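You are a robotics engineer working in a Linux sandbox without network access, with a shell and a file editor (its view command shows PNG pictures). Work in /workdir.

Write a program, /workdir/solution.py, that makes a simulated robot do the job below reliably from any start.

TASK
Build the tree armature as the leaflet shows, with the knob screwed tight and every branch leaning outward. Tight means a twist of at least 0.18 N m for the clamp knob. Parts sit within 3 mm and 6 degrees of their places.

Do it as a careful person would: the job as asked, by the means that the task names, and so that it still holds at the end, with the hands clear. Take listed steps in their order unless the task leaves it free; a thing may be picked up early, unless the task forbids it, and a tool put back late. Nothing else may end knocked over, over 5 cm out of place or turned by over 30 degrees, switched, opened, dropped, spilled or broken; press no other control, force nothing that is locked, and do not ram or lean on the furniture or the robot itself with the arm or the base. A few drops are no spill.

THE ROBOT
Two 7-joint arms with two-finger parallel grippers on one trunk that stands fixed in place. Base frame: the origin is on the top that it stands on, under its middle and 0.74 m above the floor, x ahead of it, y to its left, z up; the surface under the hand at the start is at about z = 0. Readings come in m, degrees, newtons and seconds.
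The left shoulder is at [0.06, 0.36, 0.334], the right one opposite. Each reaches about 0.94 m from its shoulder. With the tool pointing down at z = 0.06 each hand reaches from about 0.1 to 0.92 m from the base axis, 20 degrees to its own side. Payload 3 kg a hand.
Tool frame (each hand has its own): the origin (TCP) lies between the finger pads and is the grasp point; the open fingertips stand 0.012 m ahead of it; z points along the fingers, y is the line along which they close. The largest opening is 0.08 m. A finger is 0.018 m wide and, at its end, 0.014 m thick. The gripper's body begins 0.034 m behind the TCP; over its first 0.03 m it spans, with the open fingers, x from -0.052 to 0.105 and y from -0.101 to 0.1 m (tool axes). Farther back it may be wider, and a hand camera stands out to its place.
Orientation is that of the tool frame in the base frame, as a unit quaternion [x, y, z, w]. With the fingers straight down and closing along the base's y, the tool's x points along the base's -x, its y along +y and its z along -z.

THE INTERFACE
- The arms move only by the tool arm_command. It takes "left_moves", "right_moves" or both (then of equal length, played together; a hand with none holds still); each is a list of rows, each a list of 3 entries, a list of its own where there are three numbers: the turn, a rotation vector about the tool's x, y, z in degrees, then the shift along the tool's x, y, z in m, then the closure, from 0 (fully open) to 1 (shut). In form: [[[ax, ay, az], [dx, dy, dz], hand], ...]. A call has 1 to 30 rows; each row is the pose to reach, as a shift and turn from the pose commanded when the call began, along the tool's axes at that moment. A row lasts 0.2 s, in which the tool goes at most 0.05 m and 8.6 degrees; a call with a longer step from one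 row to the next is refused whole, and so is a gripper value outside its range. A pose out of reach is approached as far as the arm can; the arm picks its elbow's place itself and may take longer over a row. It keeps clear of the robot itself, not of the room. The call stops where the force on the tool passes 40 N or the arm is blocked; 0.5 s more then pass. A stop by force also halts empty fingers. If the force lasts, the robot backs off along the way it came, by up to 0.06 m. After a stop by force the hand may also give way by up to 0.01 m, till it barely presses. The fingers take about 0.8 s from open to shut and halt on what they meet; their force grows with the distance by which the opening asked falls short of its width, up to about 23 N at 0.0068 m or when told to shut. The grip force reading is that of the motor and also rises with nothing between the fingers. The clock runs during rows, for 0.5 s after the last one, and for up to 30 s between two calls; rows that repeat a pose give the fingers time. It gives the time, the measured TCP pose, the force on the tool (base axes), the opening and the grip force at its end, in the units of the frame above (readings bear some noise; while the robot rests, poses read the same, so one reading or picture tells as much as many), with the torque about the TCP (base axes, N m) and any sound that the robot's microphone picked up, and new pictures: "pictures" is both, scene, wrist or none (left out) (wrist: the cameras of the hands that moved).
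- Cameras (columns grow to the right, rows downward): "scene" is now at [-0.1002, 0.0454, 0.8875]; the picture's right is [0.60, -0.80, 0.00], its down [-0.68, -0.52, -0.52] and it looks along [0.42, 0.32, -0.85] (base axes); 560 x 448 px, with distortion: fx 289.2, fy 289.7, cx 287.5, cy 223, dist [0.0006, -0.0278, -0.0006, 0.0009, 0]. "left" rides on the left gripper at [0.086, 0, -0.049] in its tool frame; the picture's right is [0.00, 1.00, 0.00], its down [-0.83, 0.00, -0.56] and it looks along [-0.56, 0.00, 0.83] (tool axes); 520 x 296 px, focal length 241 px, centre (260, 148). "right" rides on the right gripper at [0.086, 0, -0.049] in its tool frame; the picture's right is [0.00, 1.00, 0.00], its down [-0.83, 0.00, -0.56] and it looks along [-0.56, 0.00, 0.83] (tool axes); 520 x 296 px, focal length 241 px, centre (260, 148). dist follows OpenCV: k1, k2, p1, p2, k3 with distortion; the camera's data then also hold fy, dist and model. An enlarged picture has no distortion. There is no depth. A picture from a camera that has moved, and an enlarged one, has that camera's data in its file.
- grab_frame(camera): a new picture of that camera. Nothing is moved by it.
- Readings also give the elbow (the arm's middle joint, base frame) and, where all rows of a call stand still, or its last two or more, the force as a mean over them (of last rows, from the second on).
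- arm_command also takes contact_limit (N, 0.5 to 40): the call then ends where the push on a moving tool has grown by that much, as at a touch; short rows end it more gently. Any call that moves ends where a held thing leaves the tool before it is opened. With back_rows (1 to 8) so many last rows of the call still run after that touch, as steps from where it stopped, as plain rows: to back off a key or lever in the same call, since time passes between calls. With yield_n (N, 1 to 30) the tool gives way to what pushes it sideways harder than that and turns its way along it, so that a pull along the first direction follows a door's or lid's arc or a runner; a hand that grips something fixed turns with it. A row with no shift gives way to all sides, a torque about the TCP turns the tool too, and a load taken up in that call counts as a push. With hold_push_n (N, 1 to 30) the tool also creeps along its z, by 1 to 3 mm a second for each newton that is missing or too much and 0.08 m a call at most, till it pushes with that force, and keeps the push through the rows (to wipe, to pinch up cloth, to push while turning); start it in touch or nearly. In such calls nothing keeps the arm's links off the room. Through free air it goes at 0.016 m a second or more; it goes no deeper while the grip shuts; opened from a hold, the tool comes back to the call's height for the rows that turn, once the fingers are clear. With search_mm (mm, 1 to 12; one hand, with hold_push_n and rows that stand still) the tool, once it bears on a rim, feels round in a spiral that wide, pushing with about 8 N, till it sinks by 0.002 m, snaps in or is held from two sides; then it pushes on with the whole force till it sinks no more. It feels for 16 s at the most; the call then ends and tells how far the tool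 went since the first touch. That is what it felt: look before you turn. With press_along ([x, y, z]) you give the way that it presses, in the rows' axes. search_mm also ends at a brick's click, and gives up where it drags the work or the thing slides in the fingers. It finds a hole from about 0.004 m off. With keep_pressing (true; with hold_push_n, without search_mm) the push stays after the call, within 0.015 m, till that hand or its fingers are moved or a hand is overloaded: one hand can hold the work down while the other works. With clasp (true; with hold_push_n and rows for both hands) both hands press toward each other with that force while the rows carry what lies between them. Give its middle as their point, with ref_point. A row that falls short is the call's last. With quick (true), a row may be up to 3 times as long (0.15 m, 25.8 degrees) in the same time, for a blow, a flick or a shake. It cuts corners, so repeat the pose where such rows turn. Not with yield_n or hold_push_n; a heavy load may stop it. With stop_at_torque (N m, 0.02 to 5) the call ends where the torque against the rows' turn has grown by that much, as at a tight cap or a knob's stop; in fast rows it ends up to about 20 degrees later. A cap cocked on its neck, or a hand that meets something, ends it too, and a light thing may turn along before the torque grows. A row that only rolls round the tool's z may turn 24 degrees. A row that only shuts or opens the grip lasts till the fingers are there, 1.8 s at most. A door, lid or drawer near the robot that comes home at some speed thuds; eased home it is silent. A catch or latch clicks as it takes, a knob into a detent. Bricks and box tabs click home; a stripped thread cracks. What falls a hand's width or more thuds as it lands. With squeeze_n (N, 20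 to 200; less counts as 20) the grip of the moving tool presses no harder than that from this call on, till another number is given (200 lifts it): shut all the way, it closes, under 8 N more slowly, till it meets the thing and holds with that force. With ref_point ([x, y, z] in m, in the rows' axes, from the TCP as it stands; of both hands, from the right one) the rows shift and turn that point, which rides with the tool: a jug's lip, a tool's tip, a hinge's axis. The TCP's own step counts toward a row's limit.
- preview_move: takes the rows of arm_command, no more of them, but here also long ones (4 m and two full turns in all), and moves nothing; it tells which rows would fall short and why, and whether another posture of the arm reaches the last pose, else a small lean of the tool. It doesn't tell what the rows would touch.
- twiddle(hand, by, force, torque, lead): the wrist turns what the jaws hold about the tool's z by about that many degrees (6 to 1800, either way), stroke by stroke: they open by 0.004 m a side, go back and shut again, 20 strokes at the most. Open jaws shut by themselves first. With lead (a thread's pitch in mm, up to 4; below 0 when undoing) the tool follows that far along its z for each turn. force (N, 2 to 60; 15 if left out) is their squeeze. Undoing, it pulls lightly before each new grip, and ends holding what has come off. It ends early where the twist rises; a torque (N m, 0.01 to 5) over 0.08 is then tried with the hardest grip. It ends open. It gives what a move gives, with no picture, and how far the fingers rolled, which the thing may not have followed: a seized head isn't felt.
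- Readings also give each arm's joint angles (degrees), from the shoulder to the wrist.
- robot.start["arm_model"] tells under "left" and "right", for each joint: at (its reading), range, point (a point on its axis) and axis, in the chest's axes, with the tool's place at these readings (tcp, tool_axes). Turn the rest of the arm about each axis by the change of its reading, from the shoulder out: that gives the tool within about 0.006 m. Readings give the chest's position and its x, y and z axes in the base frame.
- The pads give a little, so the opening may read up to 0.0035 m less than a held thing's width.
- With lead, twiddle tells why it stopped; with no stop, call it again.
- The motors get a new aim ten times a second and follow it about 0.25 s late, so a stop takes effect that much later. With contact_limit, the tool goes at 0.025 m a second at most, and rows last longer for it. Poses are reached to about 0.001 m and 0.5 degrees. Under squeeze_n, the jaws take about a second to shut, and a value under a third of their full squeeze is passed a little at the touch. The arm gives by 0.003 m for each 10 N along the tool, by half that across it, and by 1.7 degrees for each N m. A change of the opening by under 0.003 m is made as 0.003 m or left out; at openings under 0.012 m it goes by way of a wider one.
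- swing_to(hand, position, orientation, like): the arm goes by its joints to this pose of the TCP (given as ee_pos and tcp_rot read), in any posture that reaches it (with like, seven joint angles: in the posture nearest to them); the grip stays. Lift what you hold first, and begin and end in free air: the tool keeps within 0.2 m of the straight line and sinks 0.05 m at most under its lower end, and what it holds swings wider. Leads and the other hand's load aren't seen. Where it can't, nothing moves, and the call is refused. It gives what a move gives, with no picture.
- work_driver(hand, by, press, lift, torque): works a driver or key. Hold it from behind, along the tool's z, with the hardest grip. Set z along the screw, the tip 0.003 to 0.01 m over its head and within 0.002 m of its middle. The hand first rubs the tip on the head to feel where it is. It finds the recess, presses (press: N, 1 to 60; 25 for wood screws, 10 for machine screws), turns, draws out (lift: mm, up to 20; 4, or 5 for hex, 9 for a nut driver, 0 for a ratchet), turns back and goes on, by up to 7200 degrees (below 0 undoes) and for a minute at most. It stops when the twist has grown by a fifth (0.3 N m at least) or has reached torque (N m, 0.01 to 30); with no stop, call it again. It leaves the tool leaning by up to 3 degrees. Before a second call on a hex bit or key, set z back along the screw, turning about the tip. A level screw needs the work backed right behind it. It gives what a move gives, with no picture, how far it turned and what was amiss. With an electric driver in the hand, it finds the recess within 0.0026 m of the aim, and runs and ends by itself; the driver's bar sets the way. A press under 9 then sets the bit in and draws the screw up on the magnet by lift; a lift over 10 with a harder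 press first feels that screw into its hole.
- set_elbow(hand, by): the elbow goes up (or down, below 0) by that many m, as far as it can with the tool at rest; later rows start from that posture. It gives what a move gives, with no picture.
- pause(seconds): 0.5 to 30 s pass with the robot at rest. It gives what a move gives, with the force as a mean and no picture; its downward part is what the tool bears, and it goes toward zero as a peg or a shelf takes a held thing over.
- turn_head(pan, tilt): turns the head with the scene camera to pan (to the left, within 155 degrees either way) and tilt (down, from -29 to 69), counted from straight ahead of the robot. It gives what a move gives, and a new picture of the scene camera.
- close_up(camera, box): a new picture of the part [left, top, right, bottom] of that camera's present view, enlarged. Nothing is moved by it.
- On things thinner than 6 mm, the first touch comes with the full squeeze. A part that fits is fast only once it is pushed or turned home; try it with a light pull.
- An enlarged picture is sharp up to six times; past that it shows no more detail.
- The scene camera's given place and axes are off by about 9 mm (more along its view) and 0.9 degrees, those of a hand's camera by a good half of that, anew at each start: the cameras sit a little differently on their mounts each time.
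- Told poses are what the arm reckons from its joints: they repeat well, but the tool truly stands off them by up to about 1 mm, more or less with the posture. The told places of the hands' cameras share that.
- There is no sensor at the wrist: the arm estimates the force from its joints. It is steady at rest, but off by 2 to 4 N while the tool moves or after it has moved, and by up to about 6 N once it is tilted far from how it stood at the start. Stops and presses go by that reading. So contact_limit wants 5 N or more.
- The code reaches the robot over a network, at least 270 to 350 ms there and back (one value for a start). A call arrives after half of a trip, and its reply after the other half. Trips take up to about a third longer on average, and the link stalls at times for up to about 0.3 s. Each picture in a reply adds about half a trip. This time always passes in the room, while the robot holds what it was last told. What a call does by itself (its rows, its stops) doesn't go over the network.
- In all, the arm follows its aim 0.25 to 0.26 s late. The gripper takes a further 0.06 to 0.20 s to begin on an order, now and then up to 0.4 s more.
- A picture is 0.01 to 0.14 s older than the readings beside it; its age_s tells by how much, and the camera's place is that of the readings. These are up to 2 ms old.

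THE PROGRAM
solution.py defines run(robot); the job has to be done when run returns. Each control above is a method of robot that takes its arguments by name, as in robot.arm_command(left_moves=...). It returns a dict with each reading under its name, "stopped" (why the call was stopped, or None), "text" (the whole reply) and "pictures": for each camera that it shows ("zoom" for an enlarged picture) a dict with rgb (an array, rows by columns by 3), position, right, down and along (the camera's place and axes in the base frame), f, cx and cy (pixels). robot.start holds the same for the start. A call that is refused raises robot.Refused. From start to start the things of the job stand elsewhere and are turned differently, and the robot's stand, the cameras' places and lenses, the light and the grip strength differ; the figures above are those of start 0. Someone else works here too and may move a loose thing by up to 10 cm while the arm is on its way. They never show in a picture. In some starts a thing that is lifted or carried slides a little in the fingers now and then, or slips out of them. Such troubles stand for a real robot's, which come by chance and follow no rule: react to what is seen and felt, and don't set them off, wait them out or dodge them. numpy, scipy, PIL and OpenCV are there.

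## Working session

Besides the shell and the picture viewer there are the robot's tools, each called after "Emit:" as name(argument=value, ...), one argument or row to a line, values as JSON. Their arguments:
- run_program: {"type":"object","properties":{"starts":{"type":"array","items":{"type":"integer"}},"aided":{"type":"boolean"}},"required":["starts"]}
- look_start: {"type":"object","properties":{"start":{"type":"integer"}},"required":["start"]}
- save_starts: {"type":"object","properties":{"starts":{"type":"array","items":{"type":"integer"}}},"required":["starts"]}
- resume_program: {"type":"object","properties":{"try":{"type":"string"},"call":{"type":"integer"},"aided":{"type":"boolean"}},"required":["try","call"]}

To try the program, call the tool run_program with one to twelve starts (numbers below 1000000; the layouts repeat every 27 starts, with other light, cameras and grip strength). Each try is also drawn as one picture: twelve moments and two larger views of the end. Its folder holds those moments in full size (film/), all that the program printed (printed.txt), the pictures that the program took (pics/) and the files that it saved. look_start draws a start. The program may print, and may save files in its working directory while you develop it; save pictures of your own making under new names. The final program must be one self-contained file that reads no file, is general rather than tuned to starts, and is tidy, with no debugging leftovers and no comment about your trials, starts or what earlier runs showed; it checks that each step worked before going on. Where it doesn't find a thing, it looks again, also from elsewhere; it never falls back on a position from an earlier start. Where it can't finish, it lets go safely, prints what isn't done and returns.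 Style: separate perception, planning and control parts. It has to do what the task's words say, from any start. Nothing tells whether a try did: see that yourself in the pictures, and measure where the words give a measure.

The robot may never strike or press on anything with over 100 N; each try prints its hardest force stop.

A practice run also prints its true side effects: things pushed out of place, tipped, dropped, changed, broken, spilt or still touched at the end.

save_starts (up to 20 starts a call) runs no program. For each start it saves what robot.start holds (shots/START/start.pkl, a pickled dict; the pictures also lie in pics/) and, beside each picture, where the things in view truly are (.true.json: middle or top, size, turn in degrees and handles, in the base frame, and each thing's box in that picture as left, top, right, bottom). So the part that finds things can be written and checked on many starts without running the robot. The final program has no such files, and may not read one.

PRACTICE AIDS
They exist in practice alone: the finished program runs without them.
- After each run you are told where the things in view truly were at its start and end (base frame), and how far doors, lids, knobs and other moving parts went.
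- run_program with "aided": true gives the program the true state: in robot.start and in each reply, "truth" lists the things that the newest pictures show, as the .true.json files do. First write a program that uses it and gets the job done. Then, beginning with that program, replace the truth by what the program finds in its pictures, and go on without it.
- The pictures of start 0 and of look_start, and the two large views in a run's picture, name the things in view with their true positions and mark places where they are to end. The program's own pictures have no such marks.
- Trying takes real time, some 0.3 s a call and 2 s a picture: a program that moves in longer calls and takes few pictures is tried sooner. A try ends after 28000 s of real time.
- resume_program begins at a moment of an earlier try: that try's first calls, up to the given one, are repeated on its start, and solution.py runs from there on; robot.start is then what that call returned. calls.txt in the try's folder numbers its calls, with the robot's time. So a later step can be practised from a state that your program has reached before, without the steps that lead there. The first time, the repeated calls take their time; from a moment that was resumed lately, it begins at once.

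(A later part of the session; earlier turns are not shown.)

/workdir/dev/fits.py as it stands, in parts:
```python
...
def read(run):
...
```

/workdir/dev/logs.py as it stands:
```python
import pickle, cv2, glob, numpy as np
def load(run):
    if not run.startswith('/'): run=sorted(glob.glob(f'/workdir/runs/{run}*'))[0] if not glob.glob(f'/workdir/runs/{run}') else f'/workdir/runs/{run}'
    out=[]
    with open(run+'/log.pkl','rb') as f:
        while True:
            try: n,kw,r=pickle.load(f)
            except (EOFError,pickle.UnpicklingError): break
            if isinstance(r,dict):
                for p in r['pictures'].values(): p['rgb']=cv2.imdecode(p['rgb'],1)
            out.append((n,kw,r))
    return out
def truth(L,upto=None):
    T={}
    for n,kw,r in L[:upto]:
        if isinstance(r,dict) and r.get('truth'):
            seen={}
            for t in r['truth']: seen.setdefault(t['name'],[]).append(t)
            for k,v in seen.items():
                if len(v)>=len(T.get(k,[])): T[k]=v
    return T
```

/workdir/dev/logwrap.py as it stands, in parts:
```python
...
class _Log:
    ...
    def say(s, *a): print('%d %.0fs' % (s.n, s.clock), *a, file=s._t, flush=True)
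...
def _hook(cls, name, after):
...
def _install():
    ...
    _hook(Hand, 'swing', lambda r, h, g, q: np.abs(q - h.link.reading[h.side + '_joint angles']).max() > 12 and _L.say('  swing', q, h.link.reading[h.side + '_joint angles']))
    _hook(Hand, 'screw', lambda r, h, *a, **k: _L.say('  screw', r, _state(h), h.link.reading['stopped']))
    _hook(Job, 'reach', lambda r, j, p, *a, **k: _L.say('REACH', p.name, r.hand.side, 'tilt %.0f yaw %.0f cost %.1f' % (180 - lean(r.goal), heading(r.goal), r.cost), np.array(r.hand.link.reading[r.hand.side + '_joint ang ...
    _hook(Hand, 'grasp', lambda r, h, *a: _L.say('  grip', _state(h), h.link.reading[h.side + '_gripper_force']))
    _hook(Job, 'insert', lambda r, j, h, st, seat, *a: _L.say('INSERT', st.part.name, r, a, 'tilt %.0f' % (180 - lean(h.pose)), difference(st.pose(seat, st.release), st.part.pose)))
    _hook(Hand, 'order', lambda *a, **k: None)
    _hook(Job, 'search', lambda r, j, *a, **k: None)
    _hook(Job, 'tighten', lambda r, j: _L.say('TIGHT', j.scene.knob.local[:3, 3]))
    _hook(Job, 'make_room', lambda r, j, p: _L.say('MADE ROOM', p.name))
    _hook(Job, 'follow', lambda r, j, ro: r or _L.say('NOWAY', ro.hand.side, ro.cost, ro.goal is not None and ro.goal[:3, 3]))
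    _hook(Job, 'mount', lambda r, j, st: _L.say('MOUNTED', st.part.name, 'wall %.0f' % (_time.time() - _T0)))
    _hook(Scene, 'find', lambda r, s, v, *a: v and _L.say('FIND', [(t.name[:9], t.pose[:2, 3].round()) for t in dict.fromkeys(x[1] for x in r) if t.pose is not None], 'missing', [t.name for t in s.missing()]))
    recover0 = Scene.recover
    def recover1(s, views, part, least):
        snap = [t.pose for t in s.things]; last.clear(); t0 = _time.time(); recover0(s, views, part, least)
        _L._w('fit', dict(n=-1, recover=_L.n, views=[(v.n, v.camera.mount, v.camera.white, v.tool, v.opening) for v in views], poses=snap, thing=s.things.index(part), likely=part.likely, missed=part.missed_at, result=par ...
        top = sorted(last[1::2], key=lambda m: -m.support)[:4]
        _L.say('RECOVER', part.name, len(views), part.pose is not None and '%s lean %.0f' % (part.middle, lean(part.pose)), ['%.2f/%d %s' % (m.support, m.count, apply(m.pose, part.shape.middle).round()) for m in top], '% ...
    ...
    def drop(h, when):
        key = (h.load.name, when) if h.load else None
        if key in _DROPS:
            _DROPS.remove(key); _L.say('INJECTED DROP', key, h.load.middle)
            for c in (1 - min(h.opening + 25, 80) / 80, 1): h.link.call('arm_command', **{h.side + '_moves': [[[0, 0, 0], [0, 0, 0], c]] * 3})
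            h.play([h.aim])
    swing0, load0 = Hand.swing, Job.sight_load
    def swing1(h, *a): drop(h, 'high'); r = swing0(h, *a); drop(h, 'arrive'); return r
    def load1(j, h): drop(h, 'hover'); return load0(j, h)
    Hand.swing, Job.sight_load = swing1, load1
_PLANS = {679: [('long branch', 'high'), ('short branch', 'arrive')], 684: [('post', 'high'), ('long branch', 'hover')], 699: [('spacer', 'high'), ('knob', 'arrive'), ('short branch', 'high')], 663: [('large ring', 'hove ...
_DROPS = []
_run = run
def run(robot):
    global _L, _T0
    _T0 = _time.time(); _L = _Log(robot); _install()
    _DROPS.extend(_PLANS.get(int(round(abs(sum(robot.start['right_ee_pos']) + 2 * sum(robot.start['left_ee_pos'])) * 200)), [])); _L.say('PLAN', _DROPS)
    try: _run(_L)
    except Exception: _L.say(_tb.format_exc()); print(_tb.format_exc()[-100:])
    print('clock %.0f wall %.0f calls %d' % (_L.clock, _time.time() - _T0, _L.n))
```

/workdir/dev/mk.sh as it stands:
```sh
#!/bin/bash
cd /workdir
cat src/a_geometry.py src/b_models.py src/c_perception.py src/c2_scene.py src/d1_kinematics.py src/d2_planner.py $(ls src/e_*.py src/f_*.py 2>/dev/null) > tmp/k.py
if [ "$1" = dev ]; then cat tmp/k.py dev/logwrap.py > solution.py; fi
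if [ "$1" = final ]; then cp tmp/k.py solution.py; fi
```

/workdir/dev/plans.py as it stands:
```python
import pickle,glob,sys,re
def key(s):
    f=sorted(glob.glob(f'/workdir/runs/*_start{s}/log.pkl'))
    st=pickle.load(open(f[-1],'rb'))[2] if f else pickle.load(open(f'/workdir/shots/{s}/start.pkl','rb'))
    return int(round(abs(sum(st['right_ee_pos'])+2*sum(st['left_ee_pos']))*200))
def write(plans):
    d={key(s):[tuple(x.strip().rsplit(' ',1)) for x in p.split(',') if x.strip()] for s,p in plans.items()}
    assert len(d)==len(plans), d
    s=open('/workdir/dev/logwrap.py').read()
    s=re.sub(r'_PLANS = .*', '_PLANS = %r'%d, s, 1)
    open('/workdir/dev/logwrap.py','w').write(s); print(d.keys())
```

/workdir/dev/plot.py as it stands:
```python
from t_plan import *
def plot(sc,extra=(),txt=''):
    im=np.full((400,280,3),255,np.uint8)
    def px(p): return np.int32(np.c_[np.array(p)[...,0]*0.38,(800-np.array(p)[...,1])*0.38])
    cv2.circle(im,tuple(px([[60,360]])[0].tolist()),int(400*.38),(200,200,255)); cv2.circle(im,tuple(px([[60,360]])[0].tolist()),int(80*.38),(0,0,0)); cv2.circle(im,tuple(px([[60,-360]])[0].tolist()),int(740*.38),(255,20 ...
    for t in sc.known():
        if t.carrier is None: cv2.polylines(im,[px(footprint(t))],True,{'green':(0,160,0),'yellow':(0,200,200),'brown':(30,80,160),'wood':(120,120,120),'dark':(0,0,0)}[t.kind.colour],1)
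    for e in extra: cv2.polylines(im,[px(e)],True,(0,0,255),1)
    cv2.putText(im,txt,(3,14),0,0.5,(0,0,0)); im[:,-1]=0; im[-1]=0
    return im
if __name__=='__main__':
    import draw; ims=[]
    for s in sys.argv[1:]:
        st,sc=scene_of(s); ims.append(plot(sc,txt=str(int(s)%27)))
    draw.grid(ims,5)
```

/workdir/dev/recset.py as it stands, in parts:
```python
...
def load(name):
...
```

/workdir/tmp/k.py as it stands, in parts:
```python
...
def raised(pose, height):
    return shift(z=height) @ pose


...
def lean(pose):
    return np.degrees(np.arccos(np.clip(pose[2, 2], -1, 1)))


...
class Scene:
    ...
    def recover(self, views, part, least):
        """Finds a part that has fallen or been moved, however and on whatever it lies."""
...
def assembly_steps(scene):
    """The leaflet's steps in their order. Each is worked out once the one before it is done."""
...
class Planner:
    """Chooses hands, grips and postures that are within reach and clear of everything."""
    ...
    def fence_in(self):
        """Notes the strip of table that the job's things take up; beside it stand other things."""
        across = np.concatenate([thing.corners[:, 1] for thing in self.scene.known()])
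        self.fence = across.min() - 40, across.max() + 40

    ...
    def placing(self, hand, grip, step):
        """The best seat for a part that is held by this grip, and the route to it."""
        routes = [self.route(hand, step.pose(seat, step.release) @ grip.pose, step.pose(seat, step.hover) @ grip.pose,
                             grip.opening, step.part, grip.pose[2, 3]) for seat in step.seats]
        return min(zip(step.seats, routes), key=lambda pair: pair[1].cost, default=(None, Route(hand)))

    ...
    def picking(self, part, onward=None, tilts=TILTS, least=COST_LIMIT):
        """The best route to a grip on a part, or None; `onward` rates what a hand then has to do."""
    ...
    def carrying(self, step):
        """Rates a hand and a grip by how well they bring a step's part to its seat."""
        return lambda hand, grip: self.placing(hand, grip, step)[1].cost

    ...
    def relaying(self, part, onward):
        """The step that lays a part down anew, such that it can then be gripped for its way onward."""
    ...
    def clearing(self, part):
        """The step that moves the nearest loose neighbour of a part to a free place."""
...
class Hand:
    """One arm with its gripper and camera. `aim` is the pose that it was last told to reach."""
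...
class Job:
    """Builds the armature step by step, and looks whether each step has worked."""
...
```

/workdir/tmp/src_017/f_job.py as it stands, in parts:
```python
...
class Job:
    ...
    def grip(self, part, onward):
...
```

```bash
cd /workdir; python - <<'E'
import re
p='dev/logwrap.py'; s=open(p).read()
s=s.replace("lambda r, j, p: _L.say('MADE ROOM', p.name)","lambda r, j, p, *a: _L.say('MADE ROOM', p.name)")
s=s.replace("top = sorted(last[1::2], key=lambda m: -m.support)[:4]","top = sorted(last, key=lambda m: -m.support)[:4]")
s=s.replace("""    Hand.swing, Job.sight_load = swing1, load1
""","""    Hand.swing, Job.sight_load = swing1, load1
    glide0 = Hand.glide
    def glide1(h, g, *a):
        lifting = h.load is not None and getattr(h, 'fresh', 0); h.fresh = 0
        if lifting and (h.load.name, 'low') in _DROPS: glide0(h, raised(h.aim, 40)); drop(h, 'low')
        r = glide0(h, g, *a)
        if lifting: drop(h, 'lift')
        return r
    Hand.glide = glide1
    _hook(Hand, 'grasp', lambda r, h, *a: setattr(h, 'fresh', 1))
    _hook(Job, 'set_down', lambda r, j, st: _L.say('SET DOWN', st.part.name, st.part.middle))
    _hook(Scene, 'verify', lambda r, s, v, t: t.views and _L.say('  verified', t.name, r, t.middle, 'lean %.0f' % lean(t.pose)))
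""")
open(p,'w').write(s)
E
dev/mk.sh; cd dev; time python t_mock.py 27 28 29 31 32 33 34 36 38 39
```

```text
0 [371.9 128.8]  fou:l0/0.5>0.0 boa:l30/0.0 pos:l15/0.0>0.1 lar:r0/0.2>0.1 med:r30/0.2>0.2 sma:r15/0.7>0.1 fou:l0/0.0>0.1 spa:l30/2.9>0.2 two:r0/0.3>0.0 kno:l0/0.5>0.0 kno:l0/0.0 lon:l3/2.8>0.5 lon:l3/2.9>0.8 lon:l12/2.0>0.1 lon:l12/2.9>1.2 sho:l12/2.3>0.1 sho:l3/2.3>1.5 35s swivel 38
1 [410.8 255. ]  boa:r0/0.0 pos:l0/0.0>0.1 lar:l15/0.2>0.2 med:r15/0.5>0.2 sma:r0/0.0>0.1 fou:r0/0.0>0.1 spa:l45/0.2>0.5 two:r0/0.0>0.0 kno:l60/0.9>0.0 kno:r0/0.0 lon:l3/2.0>0.1 lon:l3/1.6>0.2 lon:l12/1.7>0.2 lon:l12/1.5>0.0 sho:l12/1.0>0.1 sho:l3/0.3>0.1 24s swivel 37
2 [414.3 186.9]  fou:r0/0.0>0.0 boa:r0/0.0 pos:l0/0.0>0.0 lar:r30/0.2>0.3 med:l0/0.1>0.1 sma:r0/0.1>0.1 fou:r0/0.0>0.1 spa:l30/1.0>0.2 two:r0/0.0>0.0 kno:l45/1.7>0.0 kno:r0/0.0 lon:l3/3.0>0.0 lon:l3/1.8>0.6 lon:l3/2.6>0.0 lon:l12/1.9>0.8 sho:l12/1.7>0.1 sho:l12/0.4>0.5 31s swivel 32
4 [373.4 125. ]  fou:l15/0.3>0.1 boa:r0/0.0 pos:l15/0.0>0.1 lar:r15/0.3>0.1 med:l0/0.0>0.1 sma:r15/1.2>0.2 fou:l15/0.1>0.3 spa:r15/0.2>0.2 two:r0/0.2>0.0 kno:l45/2.1>0.1 kno:l0/0.0 lon:l1/0.3>0.1 lon:l3/3.4>0.4 lon:l3/4.5>0.0 lon:l3/5.5>0.3 sho:l12/3.1>0.1 sho:l3/2.0>1.4 33s swivel 20
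5 [403.9 253. ]  sma:r0/0.0>0.2 fou:l0/0.1>0.0 boa:r15/0.2 pos:l0/0.2>0.2 lar:r0/0.1>0.1 med:r0/0.0>0.1 sma:l0/0.0>0.3 fou:l0/0.0>0.3 spa:l30/2.5>0.2 two:l0/0.0>0.1 kno:l0/0.5>0.0 kno:l0/0.0 lon:l3/2.4>0.0 lon:l12/1.1>0.4 lon:l12/1.4>0.3 lon:l12/2.2>0.4 sho:l12/2.4>0.1 sho:l12/1.3>0.3 29s swivel 68
6 [395.2 157. ]  fou:r0/0.0>0.0 boa:r0/0.0 pos:l15/0.0>0.1 lar:l0/0.6>0.1 med:r0/0.0>0.1 sma:r0/0.1>0.1 fou:r0/0.0>0.1 spa:l30/0.4>0.2 two:r0/0.1>0.0 kno:l15/0.3>0.0 kno:l0/0.0 lon:l3/2.4>0.0 lon:l3/2.8>1.0 lon:l12/1.8>0.0 lon:l12/2.5>0.1 sho:l12/1.9>0.1 sho:l12/1.4>0.2 29s swivel 31
7 [402.5 193.4]  fou:l0/0.0>0.1 boa:r0/0.0 pos:l0/0.1>0.0 lar:r15/0.2>0.1 med:r0/0.0>0.1 sma:r0/0.0>0.1 fou:r0/0.2>0.1 spa:l30/2.5>0.2 two:l0/0.0>0.0 kno:l30/1.0>0.0 kno:l0/0.0 lon:l3/2.9>1.6 lon:l3/1.8>0.3 lon:l3/2.6>0.2 lon:l12/1.8>0.1 sho:l12/1.9>0.1 sho:l12/0.5>0.5 30s swivel 37
9 [422.8 253.7]  boa:r0/0.0 pos:l0/0.3>0.0 lar:r15/0.2>0.2 med:r15/0.1>0.2 sma:r0/0.1>0.1 fou:l0/0.0>0.1 spa:r15/0.7>0.2 two:r0/0.0>0.0 kno:l60/0.1>0.0 kno:r0/0.0 lon:l3/3.4>1.9 lon:l3/2.9>0.3 lon:l3/3.4>0.7 lon:l3/4.3>0.0 sho:l12/2.1>0.1 sho:l3/1.0>0.3 26s swivel 21
11 [373.6 144.3]  fou:l15/0.0>0.1 boa:r0/0.0 pos:l15/0.1>0.1 lar:l0/0.5>0.1 med:r0/0.0>0.1 sma:r0/0.3>0.1 fou:l0/0.6>0.1 spa:l45/0.4>0.5 two:r0/0.2>0.0 kno:l30/0.2>0.1 kno:l0/0.0 lon:l12/1.3>1.6 lon:l3/2.8>0.7 lon:l3/4.4>0.0 lon:l12/2.5>0.1 sho:l12/2.0>0.1 sho:l3/2.4>1.6 33s swivel 35
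12 [350.6 111.1]  sma:l30/0.1>0.0 fou:l0/0.0>0.0 boa:l30/0.1 pos:l0/0.4>0.0 lar:r0/0.6>0.2 med:l15/1.1>0.2 sma:l15/0.0>0.2 fou:l0/0.0>0.1 spa:l30/0.8>0.2 two:r0/0.2>0.1 kno:l15/0.1>0.0 kno:l0/0.0 lon:l3/2.5>1.4 lon:l3/2.2>0.2 lon:l3/2.9>0.5 lon:l12/1.9>0.0 sho:l12/1.8>0.1 sho:l3/0.7>1.0 38s swivel 38
real	5m9.139s
user	5m2.018s
sys	0m7.027s
```

```bash
cd /workdir/dev; ls ../tmp/rec; cat > t_lie.py <<'E'
from recset import *
from t_plan import tool
import k,time,pickle
class Lk:
    def __init__(s,st): s.reading=st
for n in sys.argv[1:]:
    sc,part,V,close,c,T=load(n); run=n.rsplit('_',1)[0]
    st=pickle.load(open(f'/workdir/runs/{run}/log.pkl','rb'))[2]
    st['pictures']=pickle.load(open('/workdir/shots/3/start.pkl','rb'))['pictures']
    hands=[Hand(Lk(st),h) for h in ('left','right')]
    t0=time.time(); sc.recover(V,part,0.4)
    if part.pose is None: print(n,'not found'); continue
    pl=Planner(sc,hands); pl.fence_in()
    steps=[]
    g=assembly_steps(sc)
    for s in g:
        if s.part is part: break
    t1=time.time(); r=pl.picking(part,pl.carrying(s)); t2=time.time()
    print(n,part.name,part.middle,c,'lean %.0f'%lean(part.pose),'rec %.0fs pick %.0fs'%(t1-t0,t2-t1),r and '%s tilt %.0f cost %.1f + %.1f + %.1f'%(r.hand.side,180-lean(r.goal),r.grip.cost,r.cost,pl.placing(r.hand,r.grip,s)[1].cost),flush=True)
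    if r is None:
        r=pl.picking(part); print('  any pick',r and (r.hand.side,r.cost,r.grip.cost,180-lean(r.goal)))
        x=pl.relaying(part,pl.carrying(s)); print('  relay',x and x.seats[0][:3,3],'%.0fs'%(time.time()-t2),flush=True)
        if not x: x=pl.clearing(part); print('  clear',x and x.part.name)
E
python t_lie.py 018_start1_204 018_start36_288 018_start5_131 018_start7_144 018_start0_344
```

```text
018_start0_144.pkl
018_start0_344.pkl
018_start1_204.pkl
018_start2_138.pkl
018_start2_395.pkl
018_start2_63.pkl
018_start36_188.pkl
018_start36_223.pkl
018_start36_288.pkl
018_start38_248.pkl
018_start38_274.pkl
018_start38_366.pkl
018_start39_133.pkl
018_start39_63.pkl
018_start3_225.pkl
018_start4_262.pkl
018_start4_310.pkl
018_start4_441.pkl
018_start5_131.pkl
018_start7_144.pkl
018_start7_63.pkl
018_start8_134.pkl
018_start1_204 spacer [212.5 493.4  11.3] [213. 493.  12.] lean 90 rec 19s pick 0s left tilt 1 cost 5.5 + 13.3 + 3.3
018_start36_288 spacer [286.7 425.1  12. ] [287. 425.  12.] lean 90 rec 12s pick 0s left tilt 0 cost 3.5 + 8.7 + 4.4
018_start5_131 post [328.9 411.   11.2] [329. 411.  11.] lean 93 rec 7s pick 2s left tilt 3 cost 4.5 + 12.2 + 3.1
018_start7_144 post [480.  217.6  55.2] [481. 218.  54.] lean 88 rec 21s pick 1s left tilt 13 cost 4.0 + 0.1 + 2.2
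018_start0_344 long branch [340.7 717.1  17.9] [340. 719.  17.] lean 99 rec 10s pick 0s left tilt 11 cost 3.5 + 1.7 + 0.4
```

```bash
cd /workdir/dev; ls ../runs | tail -14; ls ../shots; python - <<'E'
import plans
plans.write({0:'long branch high, short branch lift',1:'post lift, long branch hover, spacer lift',2:'spacer high, knob lift, short branch high',3:'large ring lift, long branch lift',
4:'post arrive, medium ring hover, short branch hover',5:'four-way hub lift, long branch low, post high',6:'two-way hub lift, spacer hover, long branch arrive',7:'post hover, small ring lift, short branch arrive',8:'',36:'',38:'knob hover, short branch low',39:'long branch lift, post low'})
E
./mk.sh dev
```

```text
017_start7
017_start8
018_start0
018_start1
018_start2
018_start3
018_start36
018_start38
018_start39
018_start4
018_start5
018_start6
018_start7
018_start8
0
1
10
11
12
13
2
3
4
5
6
7
8
9
dict_keys([679, 709, 684, 699, 713, 656, 671, 663, 688, 695, 668, 696])
```

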